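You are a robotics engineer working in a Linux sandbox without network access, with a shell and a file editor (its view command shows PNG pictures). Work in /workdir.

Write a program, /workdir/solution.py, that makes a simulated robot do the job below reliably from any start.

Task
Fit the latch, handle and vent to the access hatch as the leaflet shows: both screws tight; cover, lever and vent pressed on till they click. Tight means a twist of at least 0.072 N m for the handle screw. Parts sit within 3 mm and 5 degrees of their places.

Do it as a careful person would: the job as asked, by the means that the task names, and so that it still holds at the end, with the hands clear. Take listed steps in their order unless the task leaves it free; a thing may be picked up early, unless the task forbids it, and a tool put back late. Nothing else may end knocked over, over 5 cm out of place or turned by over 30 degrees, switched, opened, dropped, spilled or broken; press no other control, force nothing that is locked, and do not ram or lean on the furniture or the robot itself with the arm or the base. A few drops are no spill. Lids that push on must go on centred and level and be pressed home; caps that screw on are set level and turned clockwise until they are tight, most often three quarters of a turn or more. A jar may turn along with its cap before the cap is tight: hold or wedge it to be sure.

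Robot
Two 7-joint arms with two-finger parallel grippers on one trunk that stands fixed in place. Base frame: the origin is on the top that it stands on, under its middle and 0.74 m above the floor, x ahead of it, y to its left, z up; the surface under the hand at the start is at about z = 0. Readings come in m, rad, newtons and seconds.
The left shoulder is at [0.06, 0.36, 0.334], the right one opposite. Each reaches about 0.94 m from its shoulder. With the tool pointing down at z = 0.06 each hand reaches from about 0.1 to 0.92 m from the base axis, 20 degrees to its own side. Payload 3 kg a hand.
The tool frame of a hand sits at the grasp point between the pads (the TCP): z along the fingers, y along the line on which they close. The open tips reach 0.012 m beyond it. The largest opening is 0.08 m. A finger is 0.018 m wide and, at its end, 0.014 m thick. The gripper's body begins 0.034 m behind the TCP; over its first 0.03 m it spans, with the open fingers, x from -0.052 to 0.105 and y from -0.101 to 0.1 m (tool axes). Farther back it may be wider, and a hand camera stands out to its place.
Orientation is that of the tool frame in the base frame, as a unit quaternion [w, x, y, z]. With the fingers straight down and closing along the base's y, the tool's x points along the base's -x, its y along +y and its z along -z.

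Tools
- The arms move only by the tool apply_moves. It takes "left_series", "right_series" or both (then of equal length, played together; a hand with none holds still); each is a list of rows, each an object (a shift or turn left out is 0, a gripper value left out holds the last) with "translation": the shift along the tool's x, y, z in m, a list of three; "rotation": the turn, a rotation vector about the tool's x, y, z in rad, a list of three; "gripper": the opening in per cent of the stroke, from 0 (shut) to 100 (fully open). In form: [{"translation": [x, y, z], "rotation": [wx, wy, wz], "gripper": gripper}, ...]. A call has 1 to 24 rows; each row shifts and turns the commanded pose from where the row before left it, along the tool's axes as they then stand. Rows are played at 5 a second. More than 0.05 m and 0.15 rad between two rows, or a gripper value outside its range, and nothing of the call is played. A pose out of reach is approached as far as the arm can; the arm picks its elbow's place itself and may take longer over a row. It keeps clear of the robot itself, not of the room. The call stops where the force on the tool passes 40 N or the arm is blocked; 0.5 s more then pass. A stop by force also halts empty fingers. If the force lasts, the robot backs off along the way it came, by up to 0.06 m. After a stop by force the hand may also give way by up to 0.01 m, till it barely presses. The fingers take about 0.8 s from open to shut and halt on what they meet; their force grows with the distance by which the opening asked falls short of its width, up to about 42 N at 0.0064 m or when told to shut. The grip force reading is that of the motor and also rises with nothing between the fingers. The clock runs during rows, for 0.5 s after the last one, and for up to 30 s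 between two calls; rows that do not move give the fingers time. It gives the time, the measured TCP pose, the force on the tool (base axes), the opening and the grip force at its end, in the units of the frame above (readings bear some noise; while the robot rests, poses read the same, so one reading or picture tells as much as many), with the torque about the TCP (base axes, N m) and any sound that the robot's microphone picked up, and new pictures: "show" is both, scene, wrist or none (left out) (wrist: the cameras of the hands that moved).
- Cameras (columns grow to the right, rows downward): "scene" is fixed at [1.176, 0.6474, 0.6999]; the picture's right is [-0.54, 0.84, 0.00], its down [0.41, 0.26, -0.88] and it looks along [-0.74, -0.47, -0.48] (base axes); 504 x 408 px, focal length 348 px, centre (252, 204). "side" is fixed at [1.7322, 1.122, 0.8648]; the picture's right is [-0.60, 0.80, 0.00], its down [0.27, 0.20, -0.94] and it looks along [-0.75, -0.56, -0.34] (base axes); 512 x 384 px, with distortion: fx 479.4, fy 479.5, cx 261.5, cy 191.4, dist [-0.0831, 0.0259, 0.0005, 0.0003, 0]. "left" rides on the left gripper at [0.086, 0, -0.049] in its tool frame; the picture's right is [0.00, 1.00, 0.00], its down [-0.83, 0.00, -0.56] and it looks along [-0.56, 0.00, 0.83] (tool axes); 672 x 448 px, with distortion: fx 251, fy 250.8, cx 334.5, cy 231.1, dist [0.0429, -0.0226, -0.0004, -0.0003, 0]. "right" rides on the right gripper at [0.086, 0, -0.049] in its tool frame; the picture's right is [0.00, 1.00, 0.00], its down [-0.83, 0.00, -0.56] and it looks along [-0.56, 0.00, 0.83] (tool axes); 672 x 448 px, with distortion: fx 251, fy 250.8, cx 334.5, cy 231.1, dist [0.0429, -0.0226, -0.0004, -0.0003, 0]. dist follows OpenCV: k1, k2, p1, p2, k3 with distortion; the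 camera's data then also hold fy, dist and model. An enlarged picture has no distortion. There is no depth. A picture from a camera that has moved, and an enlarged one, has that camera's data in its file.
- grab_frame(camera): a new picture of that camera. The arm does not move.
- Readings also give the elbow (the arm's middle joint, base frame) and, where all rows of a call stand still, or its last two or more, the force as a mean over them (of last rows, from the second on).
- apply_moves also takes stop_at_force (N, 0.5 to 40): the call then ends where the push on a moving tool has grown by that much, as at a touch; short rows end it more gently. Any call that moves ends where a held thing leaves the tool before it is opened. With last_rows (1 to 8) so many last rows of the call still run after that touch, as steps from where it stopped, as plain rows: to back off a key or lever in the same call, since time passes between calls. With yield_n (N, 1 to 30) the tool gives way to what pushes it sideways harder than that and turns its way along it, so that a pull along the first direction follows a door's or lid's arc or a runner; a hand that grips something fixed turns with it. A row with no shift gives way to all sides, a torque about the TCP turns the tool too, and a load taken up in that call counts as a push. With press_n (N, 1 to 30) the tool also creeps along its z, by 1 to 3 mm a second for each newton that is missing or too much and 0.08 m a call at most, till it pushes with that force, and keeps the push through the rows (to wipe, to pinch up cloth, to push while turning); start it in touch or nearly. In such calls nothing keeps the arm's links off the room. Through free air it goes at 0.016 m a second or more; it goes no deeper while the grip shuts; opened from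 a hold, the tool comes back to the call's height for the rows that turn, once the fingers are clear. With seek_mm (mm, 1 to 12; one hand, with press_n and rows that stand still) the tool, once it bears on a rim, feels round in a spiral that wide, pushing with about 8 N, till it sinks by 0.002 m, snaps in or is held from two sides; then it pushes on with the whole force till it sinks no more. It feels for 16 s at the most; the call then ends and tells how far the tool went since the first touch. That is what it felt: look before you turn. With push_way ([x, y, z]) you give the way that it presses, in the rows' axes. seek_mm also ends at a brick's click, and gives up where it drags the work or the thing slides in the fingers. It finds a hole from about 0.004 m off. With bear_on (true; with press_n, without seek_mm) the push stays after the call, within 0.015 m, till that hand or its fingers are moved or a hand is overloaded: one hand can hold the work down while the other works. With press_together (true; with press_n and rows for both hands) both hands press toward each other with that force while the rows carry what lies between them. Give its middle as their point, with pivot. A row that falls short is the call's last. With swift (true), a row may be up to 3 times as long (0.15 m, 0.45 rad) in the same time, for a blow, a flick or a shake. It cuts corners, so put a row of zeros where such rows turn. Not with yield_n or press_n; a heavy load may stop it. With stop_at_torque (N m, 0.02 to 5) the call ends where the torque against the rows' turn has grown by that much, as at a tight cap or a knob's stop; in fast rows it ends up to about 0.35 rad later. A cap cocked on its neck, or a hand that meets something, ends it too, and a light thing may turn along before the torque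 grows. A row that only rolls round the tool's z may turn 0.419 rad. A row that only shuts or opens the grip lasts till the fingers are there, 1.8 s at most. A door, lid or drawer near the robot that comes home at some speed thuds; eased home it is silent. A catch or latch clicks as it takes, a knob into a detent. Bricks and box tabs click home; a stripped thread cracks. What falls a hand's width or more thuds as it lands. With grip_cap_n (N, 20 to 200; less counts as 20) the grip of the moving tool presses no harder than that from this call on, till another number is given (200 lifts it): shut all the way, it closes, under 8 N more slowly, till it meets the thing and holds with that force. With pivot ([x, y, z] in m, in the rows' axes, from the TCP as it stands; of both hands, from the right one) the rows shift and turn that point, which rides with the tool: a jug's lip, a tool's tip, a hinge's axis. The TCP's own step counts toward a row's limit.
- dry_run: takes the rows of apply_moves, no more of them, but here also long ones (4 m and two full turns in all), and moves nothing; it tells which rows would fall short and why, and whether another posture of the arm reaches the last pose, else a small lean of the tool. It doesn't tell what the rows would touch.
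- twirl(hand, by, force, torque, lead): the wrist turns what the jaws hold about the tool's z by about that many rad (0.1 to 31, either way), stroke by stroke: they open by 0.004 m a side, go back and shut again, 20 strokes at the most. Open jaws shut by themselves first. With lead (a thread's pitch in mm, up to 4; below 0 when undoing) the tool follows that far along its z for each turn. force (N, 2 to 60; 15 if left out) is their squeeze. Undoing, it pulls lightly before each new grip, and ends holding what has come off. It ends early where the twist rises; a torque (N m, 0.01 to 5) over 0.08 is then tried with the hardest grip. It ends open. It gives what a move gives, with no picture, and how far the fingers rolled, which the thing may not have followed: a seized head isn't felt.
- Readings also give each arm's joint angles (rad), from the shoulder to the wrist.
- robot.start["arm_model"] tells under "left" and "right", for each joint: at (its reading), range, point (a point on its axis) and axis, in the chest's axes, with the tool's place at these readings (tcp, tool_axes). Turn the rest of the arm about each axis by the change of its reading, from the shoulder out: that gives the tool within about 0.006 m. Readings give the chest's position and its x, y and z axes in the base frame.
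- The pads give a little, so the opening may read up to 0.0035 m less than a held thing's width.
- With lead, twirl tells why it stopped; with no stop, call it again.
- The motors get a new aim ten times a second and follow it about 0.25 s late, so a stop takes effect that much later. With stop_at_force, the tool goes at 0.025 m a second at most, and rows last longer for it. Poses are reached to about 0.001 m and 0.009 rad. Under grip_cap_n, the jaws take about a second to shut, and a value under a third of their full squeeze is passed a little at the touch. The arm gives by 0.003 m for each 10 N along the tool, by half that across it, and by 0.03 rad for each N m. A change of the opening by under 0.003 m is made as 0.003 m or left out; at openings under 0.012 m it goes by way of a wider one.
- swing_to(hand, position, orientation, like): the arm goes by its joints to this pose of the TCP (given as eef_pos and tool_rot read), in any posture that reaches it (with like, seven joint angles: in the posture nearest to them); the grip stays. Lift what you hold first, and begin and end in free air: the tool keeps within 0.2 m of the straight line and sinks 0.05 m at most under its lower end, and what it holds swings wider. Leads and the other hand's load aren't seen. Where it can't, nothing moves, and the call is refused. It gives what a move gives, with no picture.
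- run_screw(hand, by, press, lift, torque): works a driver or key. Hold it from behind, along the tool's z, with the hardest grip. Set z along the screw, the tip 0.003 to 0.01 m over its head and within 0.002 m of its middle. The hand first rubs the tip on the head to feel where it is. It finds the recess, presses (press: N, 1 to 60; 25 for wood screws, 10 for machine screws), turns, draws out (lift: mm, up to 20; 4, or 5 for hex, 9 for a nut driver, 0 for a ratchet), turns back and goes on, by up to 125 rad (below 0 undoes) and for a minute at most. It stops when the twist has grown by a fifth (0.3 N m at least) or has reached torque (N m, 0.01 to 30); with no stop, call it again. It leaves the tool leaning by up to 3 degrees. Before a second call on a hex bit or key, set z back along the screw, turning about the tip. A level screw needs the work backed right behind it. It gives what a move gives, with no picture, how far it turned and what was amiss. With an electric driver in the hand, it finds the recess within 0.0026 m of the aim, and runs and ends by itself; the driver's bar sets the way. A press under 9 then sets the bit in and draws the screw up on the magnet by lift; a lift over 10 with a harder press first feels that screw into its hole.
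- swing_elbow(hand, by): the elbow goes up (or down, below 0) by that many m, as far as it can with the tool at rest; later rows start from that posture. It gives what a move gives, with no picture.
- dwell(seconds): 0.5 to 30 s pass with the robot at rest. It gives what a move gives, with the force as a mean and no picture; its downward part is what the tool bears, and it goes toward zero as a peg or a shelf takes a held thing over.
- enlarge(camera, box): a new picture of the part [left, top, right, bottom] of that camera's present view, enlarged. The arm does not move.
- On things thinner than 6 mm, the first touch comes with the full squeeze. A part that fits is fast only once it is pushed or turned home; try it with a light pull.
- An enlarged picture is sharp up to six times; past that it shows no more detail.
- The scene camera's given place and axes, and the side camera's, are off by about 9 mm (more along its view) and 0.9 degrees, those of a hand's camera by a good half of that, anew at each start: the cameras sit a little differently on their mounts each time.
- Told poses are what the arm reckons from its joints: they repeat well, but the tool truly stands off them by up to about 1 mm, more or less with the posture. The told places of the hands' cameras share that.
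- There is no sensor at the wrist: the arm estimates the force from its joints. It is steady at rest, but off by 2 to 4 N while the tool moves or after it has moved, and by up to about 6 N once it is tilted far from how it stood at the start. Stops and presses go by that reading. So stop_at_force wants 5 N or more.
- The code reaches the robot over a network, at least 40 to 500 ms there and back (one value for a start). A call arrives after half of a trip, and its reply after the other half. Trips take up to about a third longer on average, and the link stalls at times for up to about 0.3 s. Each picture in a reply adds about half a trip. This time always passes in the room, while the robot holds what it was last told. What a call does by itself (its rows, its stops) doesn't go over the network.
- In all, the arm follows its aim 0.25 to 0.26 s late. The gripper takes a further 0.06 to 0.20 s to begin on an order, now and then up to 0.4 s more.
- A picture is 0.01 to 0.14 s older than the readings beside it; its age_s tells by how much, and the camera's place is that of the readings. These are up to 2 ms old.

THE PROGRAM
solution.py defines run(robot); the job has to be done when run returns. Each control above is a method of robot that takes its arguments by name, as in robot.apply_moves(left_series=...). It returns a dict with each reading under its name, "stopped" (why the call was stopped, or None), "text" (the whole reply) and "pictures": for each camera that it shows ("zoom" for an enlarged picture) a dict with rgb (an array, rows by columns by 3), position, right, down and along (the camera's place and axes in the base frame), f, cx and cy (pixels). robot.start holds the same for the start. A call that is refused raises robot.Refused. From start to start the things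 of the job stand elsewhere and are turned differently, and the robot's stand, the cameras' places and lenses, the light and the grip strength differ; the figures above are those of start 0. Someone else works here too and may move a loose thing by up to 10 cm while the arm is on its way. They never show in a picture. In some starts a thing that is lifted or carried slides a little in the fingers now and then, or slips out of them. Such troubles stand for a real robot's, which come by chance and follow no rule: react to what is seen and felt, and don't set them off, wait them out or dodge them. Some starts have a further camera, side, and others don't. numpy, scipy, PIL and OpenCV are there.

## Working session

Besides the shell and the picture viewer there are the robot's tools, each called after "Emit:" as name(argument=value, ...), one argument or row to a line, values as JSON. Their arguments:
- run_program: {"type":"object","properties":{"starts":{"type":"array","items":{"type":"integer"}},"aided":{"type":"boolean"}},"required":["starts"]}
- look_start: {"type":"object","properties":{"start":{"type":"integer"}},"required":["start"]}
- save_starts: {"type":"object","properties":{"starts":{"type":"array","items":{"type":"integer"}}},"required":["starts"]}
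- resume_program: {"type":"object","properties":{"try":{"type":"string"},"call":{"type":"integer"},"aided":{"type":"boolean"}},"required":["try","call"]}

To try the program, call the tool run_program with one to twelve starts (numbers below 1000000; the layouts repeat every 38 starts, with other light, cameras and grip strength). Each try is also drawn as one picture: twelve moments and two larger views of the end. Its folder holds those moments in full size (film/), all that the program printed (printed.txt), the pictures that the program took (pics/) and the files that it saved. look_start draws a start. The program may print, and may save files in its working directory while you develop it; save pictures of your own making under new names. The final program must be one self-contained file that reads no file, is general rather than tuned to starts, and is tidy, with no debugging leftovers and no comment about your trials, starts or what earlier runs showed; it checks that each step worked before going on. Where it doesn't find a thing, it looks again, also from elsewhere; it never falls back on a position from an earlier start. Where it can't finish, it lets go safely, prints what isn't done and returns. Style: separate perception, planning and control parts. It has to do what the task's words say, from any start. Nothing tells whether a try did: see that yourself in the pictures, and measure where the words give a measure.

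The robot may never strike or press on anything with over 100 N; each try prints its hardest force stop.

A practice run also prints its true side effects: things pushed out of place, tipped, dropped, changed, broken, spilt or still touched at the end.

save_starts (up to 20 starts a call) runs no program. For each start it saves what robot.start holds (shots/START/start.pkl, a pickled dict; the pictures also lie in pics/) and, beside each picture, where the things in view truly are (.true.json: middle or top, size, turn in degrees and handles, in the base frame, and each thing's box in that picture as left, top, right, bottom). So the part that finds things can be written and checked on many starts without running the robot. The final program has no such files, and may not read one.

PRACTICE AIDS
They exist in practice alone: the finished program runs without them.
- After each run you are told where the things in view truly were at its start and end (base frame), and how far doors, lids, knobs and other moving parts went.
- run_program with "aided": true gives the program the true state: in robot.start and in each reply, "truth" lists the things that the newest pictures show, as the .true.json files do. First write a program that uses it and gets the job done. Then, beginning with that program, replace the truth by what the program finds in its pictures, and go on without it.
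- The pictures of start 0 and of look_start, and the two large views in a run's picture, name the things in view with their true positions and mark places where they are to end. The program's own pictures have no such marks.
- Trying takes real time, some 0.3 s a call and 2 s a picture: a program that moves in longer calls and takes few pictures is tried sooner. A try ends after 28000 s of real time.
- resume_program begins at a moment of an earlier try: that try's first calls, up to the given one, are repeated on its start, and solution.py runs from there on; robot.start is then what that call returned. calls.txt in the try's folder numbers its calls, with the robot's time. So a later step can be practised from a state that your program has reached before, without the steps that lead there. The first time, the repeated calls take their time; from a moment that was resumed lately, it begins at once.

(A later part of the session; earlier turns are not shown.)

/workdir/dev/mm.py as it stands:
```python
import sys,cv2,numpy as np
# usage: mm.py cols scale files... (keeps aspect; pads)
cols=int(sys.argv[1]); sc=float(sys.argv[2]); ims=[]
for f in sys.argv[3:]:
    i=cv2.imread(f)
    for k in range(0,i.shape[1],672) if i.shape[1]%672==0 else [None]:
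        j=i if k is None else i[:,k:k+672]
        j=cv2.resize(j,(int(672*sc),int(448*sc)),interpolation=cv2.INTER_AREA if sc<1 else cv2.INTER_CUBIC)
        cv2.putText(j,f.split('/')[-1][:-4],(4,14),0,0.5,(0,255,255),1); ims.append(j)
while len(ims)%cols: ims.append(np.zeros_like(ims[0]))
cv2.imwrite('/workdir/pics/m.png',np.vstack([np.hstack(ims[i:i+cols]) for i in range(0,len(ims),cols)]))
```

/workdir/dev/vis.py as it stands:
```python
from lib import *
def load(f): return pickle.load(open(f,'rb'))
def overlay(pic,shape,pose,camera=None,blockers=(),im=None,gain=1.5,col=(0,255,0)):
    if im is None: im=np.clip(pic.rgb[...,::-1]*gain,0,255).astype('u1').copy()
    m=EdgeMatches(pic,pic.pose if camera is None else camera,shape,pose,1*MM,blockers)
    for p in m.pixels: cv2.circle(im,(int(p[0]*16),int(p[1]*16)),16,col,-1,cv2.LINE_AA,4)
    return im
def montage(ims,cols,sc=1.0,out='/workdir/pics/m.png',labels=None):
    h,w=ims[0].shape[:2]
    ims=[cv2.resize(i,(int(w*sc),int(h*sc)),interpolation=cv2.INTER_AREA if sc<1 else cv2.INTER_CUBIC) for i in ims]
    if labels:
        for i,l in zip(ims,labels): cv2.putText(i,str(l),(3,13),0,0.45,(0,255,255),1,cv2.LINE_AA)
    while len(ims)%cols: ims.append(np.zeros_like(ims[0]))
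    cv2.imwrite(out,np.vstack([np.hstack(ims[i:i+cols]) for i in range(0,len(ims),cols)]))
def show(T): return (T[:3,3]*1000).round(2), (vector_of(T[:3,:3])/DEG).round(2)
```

```bash
cd /workdir; sed -n '/STEP 7/,$p' runs/029_start90/log.txt | cut -c1-260 | head -120
```

```text
STEP 7 tighten the screws real 475
  #257 t442 78 take_driver driver s0.87 sh0.77 d [-0.6 0.8 -0.2][-0.4 0.3 80.2]
  #257 t442 TAKE driver lean 0 open 62  tcp [0.0 0.0 195.0]
  #260 t446 79 glance driver s0.88 sh0.90 d [0.3 0.1 -0.1][0.0 -0.0 0.3]
  #265 t456 80 measure_load driver s0.81 sh0.92 d [-0.8 -0.5 -1.1][0.3 -0.3 0.5]
  #265 t456 gap 42.0
  #267 t458 81 measure_load driver s0.75 sh0.92 d [0.2 -0.4 0.0][0.2 0.1 0.0]
  #269 t460 82 glance screw s0.78 sh0.85 d [0.0 0.9 0.0][-0.7 -0.2 -0.0]
  #270 t460 83 measure_load driver s0.78 sh0.92 d [-0.2 0.1 -0.1][-0.1 -0.1 0.1]
  #272 t461 84 glance screw s0.83 sh0.65 d [-0.2 -0.2 0.0][-0.7 0.0 -0.0]
  #274 t486 REPLY the twist has grown heard: click | turned: 0.0 z 256.2 F [-1.5 1.7 -6.5]
  #277 t489 85 measure_load driver s0.82 sh0.92 d [-0.1 0.1 0.1][-0.0 -0.0 -0.4]
  #279 t490 86 glance screw s0.73 sh0.86 d [0.3 0.3 -0.0][-0.3 -0.1 -0.0]
  #280 t490 87 measure_load driver s0.81 sh0.92 d [0.1 0.1 -0.0][-0.0 0.0 -0.1]
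  #282 t492 88 glance screw s0.74 sh0.62 d [-0.2 -0.0 -0.0][-0.2 -0.2 0.0]
  #284 t517 REPLY the twist has grown heard: click | turned: 0.0 z 256.3 F [-1.6 -0.1 -7.7]
  #286 t518 89 measure_load driver s0.82 sh0.92 d [-0.2 -0.1 -0.0][0.1 -0.1 -0.2]
  #288 t520 90 measure_load driver s0.80 sh0.92 d [0.2 0.2 -0.2][-0.1 -0.0 0.0]
  #290 t526 LETGO driver lean 0 F [-2.2 1.6 -4.1] at [-235.2 -25.3 6.3][0.2 -0.1 0.2]
  #298 t537 91 refit_hatch plate s0.89 sh0.67 d [-0.1 0.7 -0.0][0.0 0.0 -0.0]
  #298 t537 92 inspect screw s0.76 sh0.78 d [0.0 -0.1 0.2][-0.8 0.6 0.1]
  #302 t542 93 refit_hatch plate s0.82 sh0.66 d [-0.1 -0.0 -0.0][-0.0 -0.0 -0.1]
  #302 t542 94 inspect screw s0.78 sh0.77 d [-0.0 -0.1 -0.1][-0.2 -0.1 -0.1]
 ck 8 call 302
STEP 8 fit the rose cover real 653
  #306 t548 95 confirm cover s0.91 sh1.00 d [-0.0 0.2 0.1][-0.1 0.2 -0.1]
  #306 t548 TAKE rose cover lean 0 open 67  tcp [0.0 0.0 22.9]
  #308 t551 96 glance cover s0.92 sh1.00 d [0.2 0.1 0.2][0.0 -0.0 -0.0]
  #313 t561 97 measure_load cover s0.84 sh0.91 d [0.3 -0.2 -0.5][-0.2 -0.2 -0.2]
  #313 t561 gap 58.4
  #315 t564 98 measure_load cover s0.82 sh0.91 d [-0.3 -0.0 0.2][0.0 -0.3 -0.1]
  #316 t564 99 refit_hatch plate s0.73 sh0.55 d [0.1 -0.2 -0.0][0.0 0.0 0.0]
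  #318 t566 100 measure_load cover s0.73 sh0.91 d [-0.1 0.0 0.1][0.0 -0.1 0.0]
  #319 t566 101 refit_hatch plate s0.79 sh0.42 d [0.1 -0.1 -0.0][-0.0 0.0 0.0]
  #321 t571 LETGO rose cover lean 0 F [-3.6 -1.6 -0.6] at [-62.0 37.5 56.1][-0.1 0.0 -0.3]
  #327 t583 REPLY row 9 (left hand): touch as was asked; the commanded pose no heard: snap z 81.1 F [-2.0 1.7 -1.5]
  #334 t591 102 refit_hatch hatch s0.93 sh0.22 d [-0.1 0.1 0.0][-0.0 0.0 0.1]
  #334 t591 103 inspect cover s0.85 sh0.86 d [-0.4 -0.1 -0.8][-0.1 0.7 -0.3]
 ck 9 call 334
STEP 9 fit the lever real 710
  #340 t600 104 confirm lever s0.72 sh1.00 d [0.1 0.1 0.9][-2.5 -0.8 -0.1]
  #340 t600 TAKE lever lean 14 open 21  tcp [74.0 -14.9 36.8]
REFUSED swing_to {'hand': '', 'position': [0.311, 0.263, 0.095], 'orientation': [-0.012, 0.98, -0.157, -0.119], 'like': [-1.585, 0.504, 1.683, 2.919, -0.823, 0.743, -2.538]} from [-1.332, 0.935, 1.538, 2.752, -1.328, 0.977, -3.382] [0.3769, 0.2024, 0.114] it f
  #343 t613 105 glance lever s0.75 sh1.00 d [0.3 -0.0 -0.3][-0.0 -0.0 -0.2]
  #348 t625 106 measure_load lever s0.64 sh0.90 d [0.2 0.4 -0.9][-1.2 0.0 0.4]
  #348 t625 107 measure_load lever s0.65 sh0.90 d [0.3 0.4 -1.0][-1.6 0.1 0.4]
  #348 t625 gap 13.6
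  #350 t628 108 measure_load lever s0.68 sh0.90 d [0.0 -0.1 -0.1][-0.7 0.0 -0.2]
  #350 t628 109 measure_load lever s0.69 sh0.91 d [0.2 -0.2 -0.8][0.0 0.3 -0.3]
  #352 t632 LETGO lever lean 8 F [-2.1 0.8 -1.9] at [75.2 12.4 65.8][-51.8 -90.4 91.5]
  #360 t642 110 confirm lever s0.70 sh1.00 d [-0.2 -0.0 -1.0][1.1 -2.5 -0.2]
  #360 t642 TAKE lever lean 40 open 28  tcp [0.0 -6.7 9.5]
  #362 t646 111 glance lever s0.68 sh0.69 d [-0.6 -0.0 -0.7][0.0 0.0 0.1]
  #367 t653 112 measure_load lever s0.76 sh0.45 d [-0.6 0.0 -0.5][-0.8 -2.4 -0.4]
  #367 t653 gap 16.8
  #371 t660 113 measure_load lever s0.71 sh0.44 d [0.2 -0.0 0.1][0.4 0.5 0.5]
  #372 t660 114 refit_hatch cover s0.50 sh0.94 d [0.1 -0.9 0.0][-0.0 -0.0 -0.2]
  #374 t662 115 measure_load lever s0.70 sh0.44 d [0.2 0.0 0.0][0.2 0.5 -0.1]
  #374 t662 116 measure_load lever s0.70 sh0.44 d [0.4 0.0 -0.0][0.1 0.6 -0.1]
  #375 t662 117 refit_hatch cover s0.57 sh1.00 d [0.7 1.0 0.0][0.0 -0.0 -0.1]
  #377 t666 REPLY row 4 (left hand): touch as was asked; the commanded pose no  z 100.4 F [0.0 3.3 -1.3]
  #379 t668 LETGO lever lean 51 F [-1.0 2.3 -2.2] at [-62.2 39.1 75.3][-0.1 -0.1 179.9]
  #387 t682 118 confirm lever s0.60 sh1.00 d [-2.2 -0.9 -5.1][-1.7 -6.1 1.8]
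  #387 t682 TAKE lever lean 2 open 28  tcp [-0.4 0.0 21.0]
  #389 t686 119 glance lever s0.73 sh1.00 d [-0.0 0.0 -0.2][-0.0 0.0 0.1]
  #394 t694 120 measure_load lever s0.85 sh0.52 d [-0.6 0.0 -0.8][1.1 -0.2 0.3]
  #394 t694 gap 20.0
  #396 t698 121 measure_load lever s0.82 sh0.54 d [0.1 -0.1 0.1][0.2 0.4 0.5]
  #397 t698 122 refit_hatch cover s0.77 sh0.98 d [-0.7 0.1 -0.0][0.0 -0.0 0.1]
  #399 t700 123 measure_load lever s0.81 sh0.54 d [-0.1 -0.1 0.0][0.1 -0.1 0.3]
  #400 t700 124 refit_hatch cover s0.58 sh0.91 d [-0.7 -0.1 -0.0][0.0 -0.0 -0.1]
  #402 t704 LETGO lever lean 8 F [-2.5 1.0 -2.4] at [-49.5 41.3 75.2][0.1 -0.1 -90.3]
  #409 t715 125 confirm lever s0.61 sh1.00 d [-1.1 -2.3 -5.0][7.4 -2.4 0.4]
  #409 t715 TAKE lever lean 8 open 28  tcp [0.0 0.0 21.0]
  #411 t720 126 glance lever s0.66 sh1.00 d [-0.2 -0.4 0.3][0.0 0.0 -0.0]
  #416 t729 127 measure_load lever s0.71 sh0.51 d [-1.3 0.1 0.8][-0.8 -0.2 -1.1]
  #416 t729 gap 20.0
Trouble while trying to fit the lever: the arm did not get to where it was sent.
  #421 t736 128 locate_hatch hatch s0.38 sh0.76 d [-5.2 -7.9 -0.0][-0.0 0.0 0.5]
  #436 t761 129 locate_hatch hatch s0.80 sh0.76 d [-0.2 0.0 0.0][0.0 0.0 0.1]
  #439 t767 130 measure_load lever s0.84 sh0.51 d [-0.2 0.1 0.2][0.2 0.7 0.2]
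  #440 t767 131 refit_hatch cover s0.32 sh0.85 d [-0.8 -0.4 0.0][-0.0 0.0 -0.2]
Trouble while trying to fit the lever: the rose cover is not where it was.
  #444 t773 132 locate_hatch hatch s0.83 sh0.76 d [0.3 0.3 0.0][-0.0 -0.0 -0.1]
  #446 t785 REPLY row 23 (left hand): touch as was asked; the commanded pose n  z 75.7 F [-0.4 0.0 -1.5]
  #448 t787 REPLY row 3 (left hand): touch as was asked; the commanded pose no  z 75.6 F [-1.4 0.0 -0.8]
  #448 t787 LETGO lever lean 0 F [-1.4 0.0 -0.8] at [0.4 80.1 53.6][0.9 -0.3 -88.7]
  #455 t797 133 confirm lever s0.24 sh1.00 d [1.1 -0.5 1.0][-3.5 3.2 2.1]
  #465 t818 134 confirm lever s0.53 sh1.00 d [0.1 -0.2 -0.5][-0.2 0.2 -0.0]
  #469 t824 135 confirm lever s0.38 sh1.00 d [-0.4 0.1 1.8][0.0 -2.8 -0.6]
  #473 t830 136 confirm lever s0.37 sh1.00 d [0.2 0.2 1.4][-0.8 -3.2 -0.0]
  #477 t839 137 locate_hatch hatch s0.82 sh0.80 d [-0.1 0.2 0.0][-0.0 -0.0 0.0]
  #505 t886 138 confirm lever s0.69 sh1.00 d [-0.1 0.0 -0.3][0.1 -0.2 -0.1]
  #509 t894 139 confirm lever s0.51 sh0.94 d [1.4 0.4 -0.4][0.8 -9.2 -3.1]
  #509 t894 TAKE lever lean 23 open 28  tcp [1.3 0.0 27.9]
  #512 t906 140 glance lever s0.68 sh1.00 d [0.1 -0.1 -0.5][0.0 0.0 -0.1]
  #517 t914 141 measure_load lever s0.76 sh0.54 d [-0.7 0.1 0.0][-0.1 -0.1 -0.0]
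  #517 t914 gap 20.0
  #520 t917 142 measure_load lever s0.75 sh0.55 d [0.4 -0.1 -0.2][0.1 -0.1 0.2]
  #521 t917 143 refit_hatch cover s0.23 sh0.84 d [-0.2 -3.7 -0.0][-0.0 0.0 0.0]
Trouble while trying to fit the lever: the rose cover is not where it was.
  #525 t923 144 locate_hatch hatch s0.83 sh0.75 d [0.2 0.0 0.0][-0.0 -0.0 -0.0]
  #527 t927 145 measure_load lever s0.74 sh0.55 d [0.1 -0.0 -0.0][0.0 0.2 -0.0]
  #528 t927 146 refit_hatch cover s0.23 sh0.84 d [-0.6 -3.5 -0.0][0.0 0.0 -0.1]
Trouble while trying to fit the lever: the rose cover is not where it was.
  #532 t933 147 locate_hatch hatch s0.84 sh0.75 d [-0.1 -0.1 0.0][-0.0 -0.0 0.0]
  #534 t944 REPLY row 21 (left hand): touch as was asked; the commanded pose n  z 82.4 F [-1.7 1.8 -0.4]
  #536 t947 REPLY row 3 (left hand): touch as was asked; the commanded pose no  z 82.2 F [-2.0 1.0 -0.5]
  #536 t947 LETGO lever lean 0 F [-2.0 1.0 -0.5] at [79.9 0.1 54.6][11.8 0.2 179.6]
  #543 t956 148 confirm lever s0.20 sh1.00 d [1.1 -1.5 1.2][1.4 -4.2 -0.2]
  #553 t977 149 confirm lever s0.67 sh1.00 d [-0.3 0.0 0.0][0.1 0.0 0.1]
  #557 t985 150 locate_hatch hatch s0.80 sh0.80 d [0.0 -0.1 0.0][-0.0 0.0 0.0]
  #590 t1045 151 confirm lever s0.68 sh1.00 d [-0.1 -0.5 -1.5][-0.2 -0.3 1.0]
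  #594 t1051 152 confirm lever s0.14 sh0.90 d [-0.8 -3.1 0.4][6.3 -4.4 -6.7]
  #594 t1051 TAKE lever lean 0 open 28  tcp [2.2 0.0 27.3]
  #596 t1061 153 glance lever s0.68 sh0.97 d [0.1 -0.0 0.5][-0.0 0.0 0.0]
  #601 t1069 154 measure_load lever s0.77 sh0.94 d [0.1 -0.3 0.5][0.8 -0.5 0.5]
  #601 t1069 gap 20.0
  #603 t1071 155 measure_load lever s0.71 sh0.94 d [-0.2 -0.1 0.4][0.4 1.0 0.1]
  #604 t1071 156 refit_hatch cover s0.30 sh0.41 d [-1.2 -1.2 -0.0][-0.0 0.0 -0.0]
```

```bash
cd /workdir; cat src/h_sight.py
```

```text
# ======================================================================================
# Control: looking
# ======================================================================================

def look_for_bench(hands):
    """Raises both hands, looks across the bench from there, and gives its rough pose."""
    for hand in hands:
        hand.glide(frame((*hand.pose[:2, 3], 0.46), hand.pose[:3, :3]), step=45 * MM)
    found = [(0.0, None)]
    for aside in (0, 25 * DEG, -25 * DEG, 55 * DEG, -55 * DEG):
        for hand in hands:
            place = place_of(plan_rest(hand))
            yaw = math.atan2(-place[1], 0.5 - place[0]) - aside * np.sign(place[1])
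            hand.go(frame(place, downward(yaw, 5 * DEG)))
            picture = hand.wide_picture()
            found += [find_bench(picture, near) for _, near in sorted(yellow_places(picture), key=lambda b: -b[0])[:3]]
        score, bench = max(found, key=lambda item: item[0])
        if aside and score > 0.14:
            return bench
    raise Trouble("the bench with the driver was not found")


def level_points(pose, xs, ys, z):
    return apply(pose, [(x, y, z) for x in xs for y in ys])


class Sight:
    """Moves the camera of a hand about and keeps the world up to date with what it shows."""

    PATCH = np.array([[-0.2, -0.11], [0.59, 0.31]])
    TILES = ((-0.06, 0.18), (0.19, 0.18), (0.44, 0.18), (0.44, -0.01), (0.19, -0.01), (-0.06, -0.01))
    # The merit of a fit that is believed where a thing is expected, and of one that ends a search.
    SURE, PLAIN = 0.55, 0.7

    def __init__(self, hand):
        self.hand, self.world = hand, hand.world

    def views(self, points, distance, slant, count=1, earlier=(), without=(), margin=12 * MM, azimuth=None):
        """Pictures of the points from so many sides."""
        pictures = []
        self.hand.open_wide()
        for _ in range(count):
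            eyes = [place_of(picture.pose) for picture in (*earlier, *pictures)]
            self.hand.go_to_any(plan_views(self.hand, points, distance, slant, eyes, azimuth, without))
            pictures.append(self.hand.zoom(points, margin))
        return pictures

    def match(self, thing, pictures, poses, pose_spread, reach, restarts=0, pivot=None):
        shape = PLATE_IN_RECESS if thing.kind is PLATE and thing.fitted else thing.kind.shape
        return best_fit(pictures, shape, poses, pose_spread, reach, self.world.solids([thing]), restarts, pivot)

    # The whole bench

    def tile_view(self, x, y, earlier):
        """A picture of one tile of the bench. A later one makes a point of what the earlier ones missed."""
        points = level_points(self.world.bench, x + np.linspace(-0.125, 0.125, 9), y + np.linspace(-0.095, 0.095, 7), 4 * MM)
        fixed = self.world.solids(self.world.parts)
        points = points[Solids(fixed + SURROUNDINGS.placed(self.world.bench)).distances(points).min(-1) > 0]
        if len(points) < 4:
            return []
        missed = [points[hidden(points, place_of(picture.pose), fixed)] for picture in earlier]
        try:
            return self.views(np.vstack([points] + 3 * missed), 0.33, (20 if earlier else 12) * DEG, 1, earlier)
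        except Unreachable:
            return []

    def scan(self, earlier=None):
        """One more picture of each tile, added to its earlier ones."""
        return [before + self.tile_view(*tile, before) for tile, before in zip(self.TILES, earlier or [[]] * 6)]

    def survey(self):
        """Finds the hatch, the error of the camera's mount, the exact place of the holders, and the parts."""
        world, spindle = self.world, next(part for part in self.world.parts if part.kind is SPINDLE)
        tiles = self.scan()
        world.hatch.pose = find_hatch(sum(tiles, []), world.bench, self.PATCH, world.shapes()).pose
        tiles = self.scan(tiles)
        far = sum(tiles, [])
        fit = calibrate(far, self.views(self.recess_points(), 0.16, 35 * DEG, 3), self.hand.mount, world.hatch.pose, [])
        if fit.score < 0.6:
            raise Trouble("the hatch was not found")
        world.hatch.pose = fit.pose
        world.bench = refine_bench(far, world.bench, [(HATCH.shape, fit.pose)]).pose
        world.driver.pose, spindle.pose = world.bench @ DRIVER_IN_HOLDER, world.bench @ SPINDLE_IN_HOLDER
        world.is_surveyed = True
        self.list_parts(far)

    def list_parts(self, pictures):
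        """Finds the parts whose places are not known, the plainest first."""
        order = (VENT, COVER, PLATE, LATCH, CASSETTE, LEVER, SPINDLE, SCREW)
        for part in sorted((part for part in self.world.parts if part.pose is None), key=lambda p: order.index(p.kind)):
            fits = self.candidates(part, pictures, self.PATCH, False)
            part.pose = fits[0].pose if fits and fits[0].merit > 0.4 else None

    def review(self):
        """Looks over the whole bench again, for things that are no longer where they were."""
        pictures = sum(self.scan(self.scan()), [])
        for part in self.world.loose():
            fit = self.match(part, pictures, [part.pose], LYING_SPREAD, 3 * MM)
            if fit.score < 0.35 and part.kind is not SPINDLE:
                part.pose = None
        self.list_parts(pictures)

    # The hatch

    def recess_points(self):
        return level_points(self.world.hatch.pose @ SPINDLE_AXIS, (-0.035, 0.035), (-0.035, 0.057), HATCH_TOP)

    def locate_hatch(self):
        """Checks the hatch's pose from above, and searches for it where it has gone."""
        world, hatch = self.world, self.world.hatch
        top = level_points(hatch.pose, (-0.125, 0.125), (-0.095, 0.095), HATCH_TOP)
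        pictures = self.views(top, 0.3, 20 * DEG, 2, margin=0.04)
        fit = self.match(hatch, pictures, [hatch.pose], spread(4, 4, 0, 0, 0, 2), 6 * MM, 8)
        for _ in range(2):
            if fit.score > 0.75:
                break
            pictures += sum(self.scan(), [])
            pose = find_hatch(pictures, world.bench, self.PATCH, world.shapes([hatch, *world.parts])).pose
            blockers = world.solids([hatch, *world.parts]) + [
                solid for part in world.riders() for solid in part.kind.shape.placed(pose @ inverse(hatch.pose) @ part.pose)]
            fit = best_fit(pictures, HATCH.shape, [pose, hatch.pose], spread(4, 4, 0, 0, 0, 2), 6 * MM, blockers, 6)
        if fit.score < 0.55:
            raise Trouble("the hatch was not found")
        world.move_hatch(fit.pose)

    def refit_hatch(self, pictures, near, anchor=None):
        """Corrects the hatch's pose by what close pictures show around a place, of it or of a part on it."""
        hatch = self.world.hatch
        anchor = anchor or hatch
        fit = self.match(anchor, pictures, [anchor.pose], spread(1.5, 1.5, 0, 0, 0, 0.3), 3 * MM, 6, frame(near))
        if fit.count > 20:
            if fit.score < 0.5:
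                raise Trouble(f"the {anchor.name} is not where it was")
            self.world.move_hatch(fit.pose @ inverse(anchor.pose) @ hatch.pose)

    # Loose parts

    def candidates(self, part, pictures, patch, thorough):
        world = self.world
        solids = Solids(world.solids([part]))

        def is_free(height):
            return lambda places: solids.distances(places + (height + 4 * MM) * EZ).min(-1) > 3 * MM

        def on_hatch(places):
            inside = is_inside(False, np.array([0.125, 0.095, 1]), apply(inverse(world.hatch.pose), places))
            return inside & is_free(HATCH_TOP)(places)

        levels = [(0.0, (lambda places: True) if part.kind is LEVER else is_free(0.0))]
        if part.taken_from is not None:
            levels.append((HATCH_TOP, on_hatch))
        return search_part(part.kind, pictures, world.bench, patch, world.shapes([part]), levels, thorough)

    def confirm(self, part, pose):
        """Looks closely at a place where the part may be, and gives the best fit there."""
        kind, part.pose = part.kind, pose
        is_standing = kind is SPINDLE and abs(pose[2, 2]) > 0.9
        pictures = self.views(apply(pose, kind.corners), 0.14 + kind.radius, 28 * DEG, 2, without=[part])
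        rests = [] if kind is LEVER or is_standing else resting_like(self.world, kind, pose)
        fits = [self.match(part, pictures, rests, LYING_SPREAD, 4 * MM, 3)] if rests else []
        if not fits or fits[0].merit < self.PLAIN:
            fits.append(self.match(part, pictures, [pose], STANDING_SPREAD if is_standing else 0.6 * PROPPED_SPREAD,
                                   4 * MM, 8))
            fits[-1].merit -= 0.08 * bool(rests)
        part.pose = None
        return max(fits, key=lambda fit: fit.merit)

    def search(self, part, pictures, patch):
        """Looks closely at the likeliest places that pictures of a patch show, and gives the fits there."""
        tried = []
        for thorough in (False, True):
            for fit in self.candidates(part, pictures, patch, thorough)[:3]:
                if fit.merit > 0.4 and all(has_shifted(part.kind, fit.pose, pose, 6 * MM) for pose in tried):
                    tried.append(fit.pose)
                    with contextlib.suppress(Unreachable):
                        yield self.confirm(part, fit.pose)
                    part.pose = None

    def locate(self, part):
        """Finds a part: where it was, else around there, else anywhere on the bench."""
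        world, best = self.world, None
        if part.pose is not None:
            part.last_place = part.middle if part.last_place is None else part.last_place
            best = self.confirm(part, part.pose)
            if best.merit > self.SURE:
                part.pose, part.last_place = best.pose, None
                return
        for wide in (False, True, True)[part.last_place is None:]:
            if wide:
                self.locate_hatch()
                pictures, patch = sum(self.scan(self.scan()), []), self.PATCH
            else:
                x, y, _ = apply(inverse(world.bench), part.last_place)
                patch = np.clip([(x - 0.13, y - 0.13), (x + 0.13, y + 0.13)], *self.PATCH)
                pictures = self.views(level_points(world.bench, *np.linspace(*patch, 6).T, 0.02), 0.3, 18 * DEG, 3)
            for fit in self.search(part, pictures, patch):
                best = fit if best is None or fit.merit > best.merit else best
                if best.merit > self.PLAIN:
                    break
            if best is not None and best.merit > (self.SURE if wide else self.PLAIN):
                part.pose, part.last_place = best.pose, None
                return
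        raise Trouble(f"the {part.name} was not found")

    def glance(self, thing, pose_spread):
        """Corrects a thing's pose by one picture from where the hand is. Tells False if it is seen to be gone."""
        picture = self.hand.zoom(apply(thing.pose, thing.kind.corners), 8 * MM)
        fit = self.match(thing, [picture], [thing.pose], pose_spread, 3 * MM, 2)
        if abs(fit.state[2]) > 1.5 * MM:
            fit = self.match(thing, [picture], [thing.pose], pose_spread * (3, 3, 1, 1, 1, 1), 3 * MM, 2)
        if fit.share > 0.3 and fit.score > 0.45:
            thing.pose = fit.pose
        return fit.share <= 0.3 or fit.score > 0.45

    # What the hand holds

    def measure_load(self, thing, guesses=()):
        """Measures how a thing sits between the fingers."""
        hand, (kind, held) = self.hand, self.hand.load
        picture = hand.zoom(apply(hand.pose @ held, kind.corners), 10 * MM, is_of_load=True)
        poses = [hand.pose @ guess for guess in (held, *guesses)]
        if kind is SCREW:
            fit = fit_held_screw(picture, poses, hand.pose[:3, 1], self.world.solids())
        else:
            fit = self.match(thing, [picture], poses, NUDGED_SPREAD if guesses else HELD_SPREAD[kind], 2.5 * MM, 4, hand.pose)
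            if fit.score < 0.7:
                slid = self.match(thing, [picture], poses, SLID_SPREAD, 6 * MM, 24, hand.pose)
                fit = slid if slid.score > fit.score + 0.1 else fit
        if fit.score < 0.4:
            raise Trouble(f"the {thing.name} does not sit in the fingers as it should")
        hand.load = kind, inverse(hand.pose) @ fit.pose

    # What has been fitted

    def inspect(self, part):
        """Looks at a part that was left at its seat. Gives its pose there, or None if it is not there."""
        world, kind = self.world, part.kind
        guess = world.hatch.pose @ part.seat.home if part.pose is None else part.pose
        home = seated_like(world, part, guess)
        points = apply(home, kind.corners)
        points = points[points[:, 2] > 0.05] if kind is not LATCH else points[kind.corners[:, 1] > 0.05]
        azimuths = [yaw_of(home) + turned * DEG for turned in (60, 120)] if kind is LATCH else [None, None]
        pictures = []
        for azimuth in azimuths:
            pictures += self.views(points, 0.13 + kind.radius, (45 if kind is LATCH else 32) * DEG, 1, pictures,
                                   [world.hatch, *world.riders()][kind is LATCH:], 25 * MM, azimuth)
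        before, part.pose = part.pose, home
        try:
            self.refit_hatch(pictures, points.mean(0), world.hatch if kind is COVER else anchor_of(world, part))
        finally:
            home, part.pose = part.pose, before
        blockers = world.solids([part, world.hatch] if kind is CASSETTE else [part])
        fits = [best_fit(pictures, kind.shape, [home, guess], SEATED_SPREAD, 3 * MM, blockers, 2)]
        if fits[0].score < self.PLAIN:
            fits.append(best_fit(pictures, kind.shape, [home, guess], COCKED_SPREAD, 5 * MM, blockers, 8))
            fits[-1].score -= 0.05
        fit = max(fits, key=lambda fit: fit.score)
        return fit.pose if fit.score > 0.45 else None
```

```bash
cd /workdir; sed -n '376,422p' runs/029_start90/calls.txt | cut -c1-220; cat dev/lg.py; cd dev; python3 lg.py 029_start90 394 420 left | cut -c1-250
```

```text
376 664.2 s apply_moves
377 665.6 s apply_moves
378 666.5 s apply_moves
379 668.5 s apply_moves
380 669.6 s apply_moves
381 672.5 s apply_moves
382 673.8 s apply_moves
383 677.0 s swing_to
384 678.5 s swing_to
385 678.7 s enlarge
386 682.4 s swing_to
387 682.5 s enlarge
388 685.7 s swing_to
389 685.9 s enlarge
390 687.4 s apply_moves
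391 691.2 s apply_moves
392 692.5 s apply_moves
393 694.4 s apply_moves
394 694.6 s enlarge
395 697.7 s swing_to
396 697.8 s enlarge
397 698.2 s enlarge
398 699.5 s apply_moves
399 699.6 s enlarge
400 700.0 s enlarge
401 701.5 s apply_moves
402 704.4 s apply_moves
403 706.0 s apply_moves
404 708.2 s apply_moves
405 709.8 s apply_moves
406 711.3 s swing_to
407 711.5 s enlarge
408 715.4 s swing_to
409 715.5 s enlarge
410 720.2 s swing_to
411 720.4 s enlarge
412 722.0 s apply_moves
413 725.7 s apply_moves
414 726.8 s apply_moves
415 728.7 s apply_moves
416 728.9 s enlarge
417 730.5 s swing_to
418 732.2 s swing_to
419 732.4 s enlarge
420 736.2 s swing_to
421 736.4 s enlarge
422 741.0 s swing_to
import pickle,sys,numpy as np,glob
d=glob.glob('/workdir/runs/%s*'%sys.argv[1])[0]; a,b=int(sys.argv[2]),int(sys.argv[3]); side=sys.argv[4] if len(sys.argv)>4 else 'left'
f=open(d+'/log.pkl','rb')
while True:
    try: n,name,k,r=pickle.load(f)
    except EOFError: break
    if a<=n<=b and 't' in r and name!='enlarge':
        o={x:y for x,y in k.items() if 'series' not in x and x not in('hand','position','orientation','like')}
        print(n,name[:5],len(k.get(side+'_series',[])),o or '','t%.1f'%r['t'],(np.array(r[side+'_eef_pos'])*1000).round(1).tolist(),'q',np.round(r[side+'_joint angles'],2).tolist() if '-q' in sys.argv else '','F',r[side+'_wrist_force'],'gap %.1f'%(r[side+'_finger_gap']*1000),r.get('stopped') or '')
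395 swing 0  t697.7 [466.4, 153.2, 135.0] q  F [-0.8, 1.6, -1.4] gap 20.0 
398 apply 2  t699.5 [466.0, 153.8, 115.0] q  F [-0.8, 1.5, -2.0] gap 20.0 
401 apply 3  t701.5 [465.9, 153.8, 115.1] q  F [-0.7, 1.5, -2.1] gap 20.0 
402 apply 11 {'stop_at_force': 8} t704.4 [466.3, 153.2, 95.4] q  F [-2.5, 1.0, -2.4] gap 20.0 
403 apply 1  t706.0 [466.2, 153.2, 95.4] q  F [-2.1, 1.3, -1.5] gap 26.0 
404 apply 8  t708.2 [465.6, 153.5, 154.9] q  F [-2.1, 0.5, -0.8] gap 26.0 
405 apply 1  t709.8 [465.7, 153.4, 154.8] q  F [-2.1, 0.5, -0.7] gap 80.0 
406 swing 0  t711.3 [470.4, 156.0, 230.9] q  F [-1.9, 1.2, -1.3] gap 80.0 
408 swing 0  t715.4 [456.2, 146.4, 230.9] q  F [0.3, 1.5, -1.4] gap 80.0 
410 swing 0  t720.2 [465.1, 150.4, 152.1] q  F [-1.3, -0.5, 0.3] gap 80.0 
412 apply 1  t722.0 [465.2, 150.4, 152.0] q  F [-1.4, -0.4, 0.1] gap 28.0 
413 apply 15 {'stop_at_force': 8} t725.7 [463.9, 150.2, 93.0] q  F [-0.7, 0.5, -1.8] gap 28.0 
414 apply 1 {'grip_cap_n': 200} t726.8 [464.1, 150.3, 93.2] q  F [0.0, 0.9, -1.5] gap 20.0 
415 apply 6  t728.7 [464.5, 150.9, 133.0] q  F [-2.6, 0.5, -2.6] gap 20.0 
417 swing 0  t730.5 [465.3, 154.2, 136.7] q  F [-1.8, -1.1, -2.4] gap 20.0 
418 swing 0  t732.2 [520.6, 134.5, 279.1] q  F [-3.0, -0.5, -3.3] gap 20.0 
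420 swing 0  t736.2 [596.0, 80.9, 254.4] q  F [-1.9, 0.6, -1.9] gap 20.0 
```

```bash
cd /workdir/dev; python3 mm.py 2 0.7 ../runs/029_start90/my/{114,117,118,122,124,125,131,143}_*
```

```text
(no output)
```

View /workdir/pics/m.png

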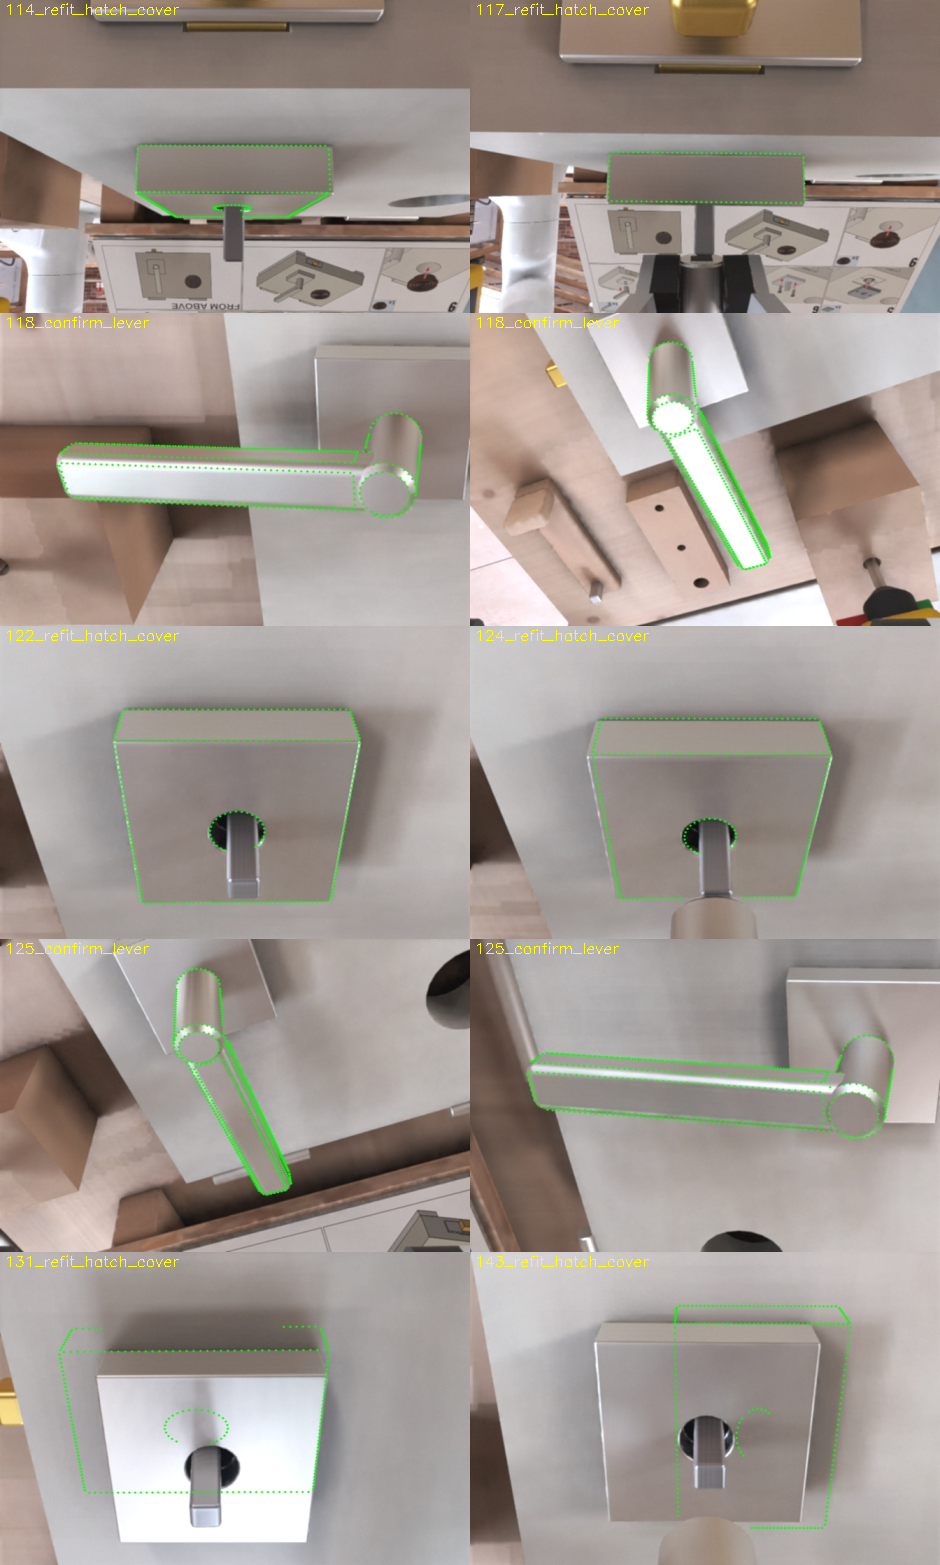

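```bash
cd /workdir/dev; cat h.py | head -70; cat ../src/a_geometry.py | sed -n 1,122p
```

```text
# dev harness: counting proxy, checkpoints, truth conversion
from vis import *
class Proxy:
    def __init__(s,robot,n0=0,verbose=False):
        s._r=robot; s.start=robot.start; s.Refused=robot.Refused; s.n=n0; s.truth={}; s.verbose=verbose; s.last=robot.start; s.note(robot.start)
    def note(s,r):
        for t in r.get('truth') or []:
            k=t['name']
            if k=='handle screw': continue
            s.truth[k]=t
        sc=[t for t in r.get('truth') or [] if t['name']=='handle screw']
        if sc: s.truth['screws']=sc
    def __getattr__(s,name):
        if name.startswith('_'): raise AttributeError(name)
        f=getattr(s._r,name)
        def call(**k):
            try: r=f(**k)
            except s.Refused as e:
                h=k.get('hand','left'); print('REFUSED',name,{a:np.round(b,3).tolist() if not isinstance(b,str) and a[-6:]!='series' else '' for a,b in k.items()},'from',s.last.get(h+'_joint angles'),s.last.get(h+'_eef_pos'),e); raise
            s.n+=1; s.note(r)
            with open('log.pkl','ab') as o: pickle.dump((s.n,name,k,{a:b for a,b in r.items() if a!='pictures'}),o)
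            if 't' in r: s.last=r
            if s.verbose and name not in('enlarge',): print('   #',s.n,name,r.get('t'),r.get('stopped') or '',extra(r))
            return r
        return call
import re
def extra(r):
    L=[l for l in r['text'].split('\n') if not re.match(r'(t:|left_|right_|left joints|right joints|chest|head|truth|stopped)',l.strip()) and l.strip()]
    return ' | '.join(L)[:400]
NAMES=dict(hatch='access hatch',latch='tubular latch',spindle='square spindle',cassette='spring cassette',plate='inner rose plate',cover='rose cover',lever='lever handle',vent='round vent',driver='electric cross screwdriver')
def tpose(n,t):
    c=t['centre']; y=t['yaw']*DEG
    if n=='hatch': return flat(c[0],c[1],0,y+np.pi)@shift(y=.0045)
    if n=='latch': return flat(c[0],c[1],0,y+np.pi)@shift(y=-.026)
    if n=='spindle': return flat(*c,y)
    if n=='lever': return flat(c[0],c[1],c[2]-.022,y+np.pi/2)@shift(x=-.051)
    if n=='driver': return flat(c[0],c[1],.006,y+np.pi)
    return flat(c[0],c[1],0,y)
def tline(t): return f"{t['name']}: {[round(x*1000) for x in t['centre']]} yaw {t['yaw']} tilt {t['tilt']} z {t['foot_top_z']}" if 'centre' in t and 'yaw' in t else str(t)[:200]
def keep(tag,pic):
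    os.makedirs('my',exist_ok=True); pickle.dump(pic,open(f'my/{tag}.pkl','wb'))
    cv2.imwrite(f'my/{tag}.png',np.clip(pic.rgb[...,::-1]*1.4,0,255).astype('u1'))
def checkpoint(tag,robot,state):
    os.makedirs('my',exist_ok=True)
    class P(pickle.Pickler):
        def persistent_id(s,o):
            if o is robot: return 'robot'
            if isinstance(o,Kind): return 'K'+o.name
            if isinstance(o,Seat): return 'S%d'%[x is o for x in SEATS].index(True)
    P(open(f'my/ck_{tag}.pkl','wb')).dump((robot.n,robot.truth,state)); print(' ck',tag,'call',robot.n)
def restore(path,robot):
    import lib
    class U(pickle.Unpickler):
        def persistent_load(s,p): return robot if p=='robot' else SEATS[int(p[1:])] if p[0]=='S' else getattr(lib,p[1:].upper())
    n,tr,state=U(open(path,'rb')).load(); robot.n=n; robot.truth.update(tr); return state
import json,glob
def zooms(d,m=None):
    out=[]
    for f in sorted(glob.glob(d+'/pics/*_zoom.json')):
        p=Picture(dict(json.load(open(f)),rgb=cv2.imread(f[:-4]+'png')[...,::-1]),m); p.name=os.path.basename(f)[:3]; out.append(p)
    return out
def job_at(d,k):
    class R: start=load('/workdir/shots/%d/start.pkl'%(int(d.split('start')[1])%38)); Refused=Exception
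    return restore(d+f'/my/ck_{k}.pkl',Proxy(R))[0]
"""Fits the latch, handle and vent to the access hatch, in the order of the leaflet.

The file has five parts: geometry, models, perception, planning and control, followed by the job.
Lengths are in metres, angles in radians, and poses are 4 x 4 matrices.
"""
import collections
import contextlib
import functools
import itertools
import math
import operator

import cv2
import numpy as np
from scipy import ndimage
from scipy.sparse import csgraph
from scipy.spatial.transform import Rotation

MM = 0.001
DEG = math.pi / 180
EX, EY, EZ = np.eye(3)


# ======================================================================================
# Geometry
# ======================================================================================

def unit(v):
    v = np.asarray(v, float)
    return v / np.maximum(np.linalg.norm(v, axis=-1, keepdims=True), 1e-12)


def skew(v):
    return np.array([[0, -v[2], v[1]], [v[2], 0, -v[0]], [-v[1], v[0], 0]])


def rotations(axis, angles):
    """Rotation matrices about one axis, for an array of angles."""
    k = skew(axis)
    angles = np.asarray(angles, float)[..., None, None]
    return np.eye(3) + np.sin(angles) * k + (1 - np.cos(angles)) * (k @ k)


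def rotation_of(vector):
    angle = float(np.linalg.norm(vector))
    return rotations(np.asarray(vector) / angle, angle) if angle > 1e-12 else np.eye(3)


def vector_of(rotation):
    return Rotation.from_matrix(rotation).as_rotvec()


def frame(position=(0, 0, 0), rotation=None):
    pose = np.eye(4)
    pose[:3, 3] = position
    if rotation is not None:
        pose[:3, :3] = rotation
    return pose


def shift(x=0.0, y=0.0, z=0.0):
    return frame((x, y, z))


def turn(axis, angle):
    return frame(rotation=rotations(axis, angle))


def flat(x, y, z, yaw):
    return frame((x, y, z), rotations(EZ, yaw))


def inverse(pose):
    return frame(-pose[:3, :3].T @ pose[:3, 3], pose[:3, :3].T)


def moved(pose, offset):
    """The pose shifted along the axes that it is given in."""
    return frame(pose[:3, 3] + offset, pose[:3, :3])


def apply(pose, points):
    return np.asarray(points, float) @ pose[:3, :3].T + pose[:3, 3]


def place_of(pose):
    return pose[:3, 3].copy()


def yaw_of(pose):
    return math.atan2(pose[1, 0], pose[0, 0])


def wrap(angle):
    return (angle + math.pi) % (2 * math.pi) - math.pi


def bearing(azimuth, slant):
    """The direction that leans from straight up toward the azimuth."""
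    return np.array([math.sin(slant) * math.cos(azimuth), math.sin(slant) * math.sin(azimuth), math.cos(slant)])


def angle_between(a, b):
    return math.acos(float(np.clip(unit(a) @ unit(b), -1, 1)))


def difference(a, b):
    """Distance and angle between two poses."""
    cosine = (np.trace(a[:3, :3].T @ b[:3, :3]) - 1) / 2
    return float(np.linalg.norm(a[:3, 3] - b[:3, 3])), math.acos(float(np.clip(cosine, -1, 1)))


def blend(a, b, share):
    step = vector_of(a[:3, :3].T @ b[:3, :3]) * share
    return frame(a[:3, 3] + (b[:3, 3] - a[:3, 3]) * share, a[:3, :3] @ rotation_of(step))


def axes_from(z, y):
    """The rotation whose z axis is z and whose y axis is as near to y as it can be."""
    z = unit(z)
    x = unit(np.cross(y, z))
    return np.column_stack([x, np.cross(z, x), z])
```

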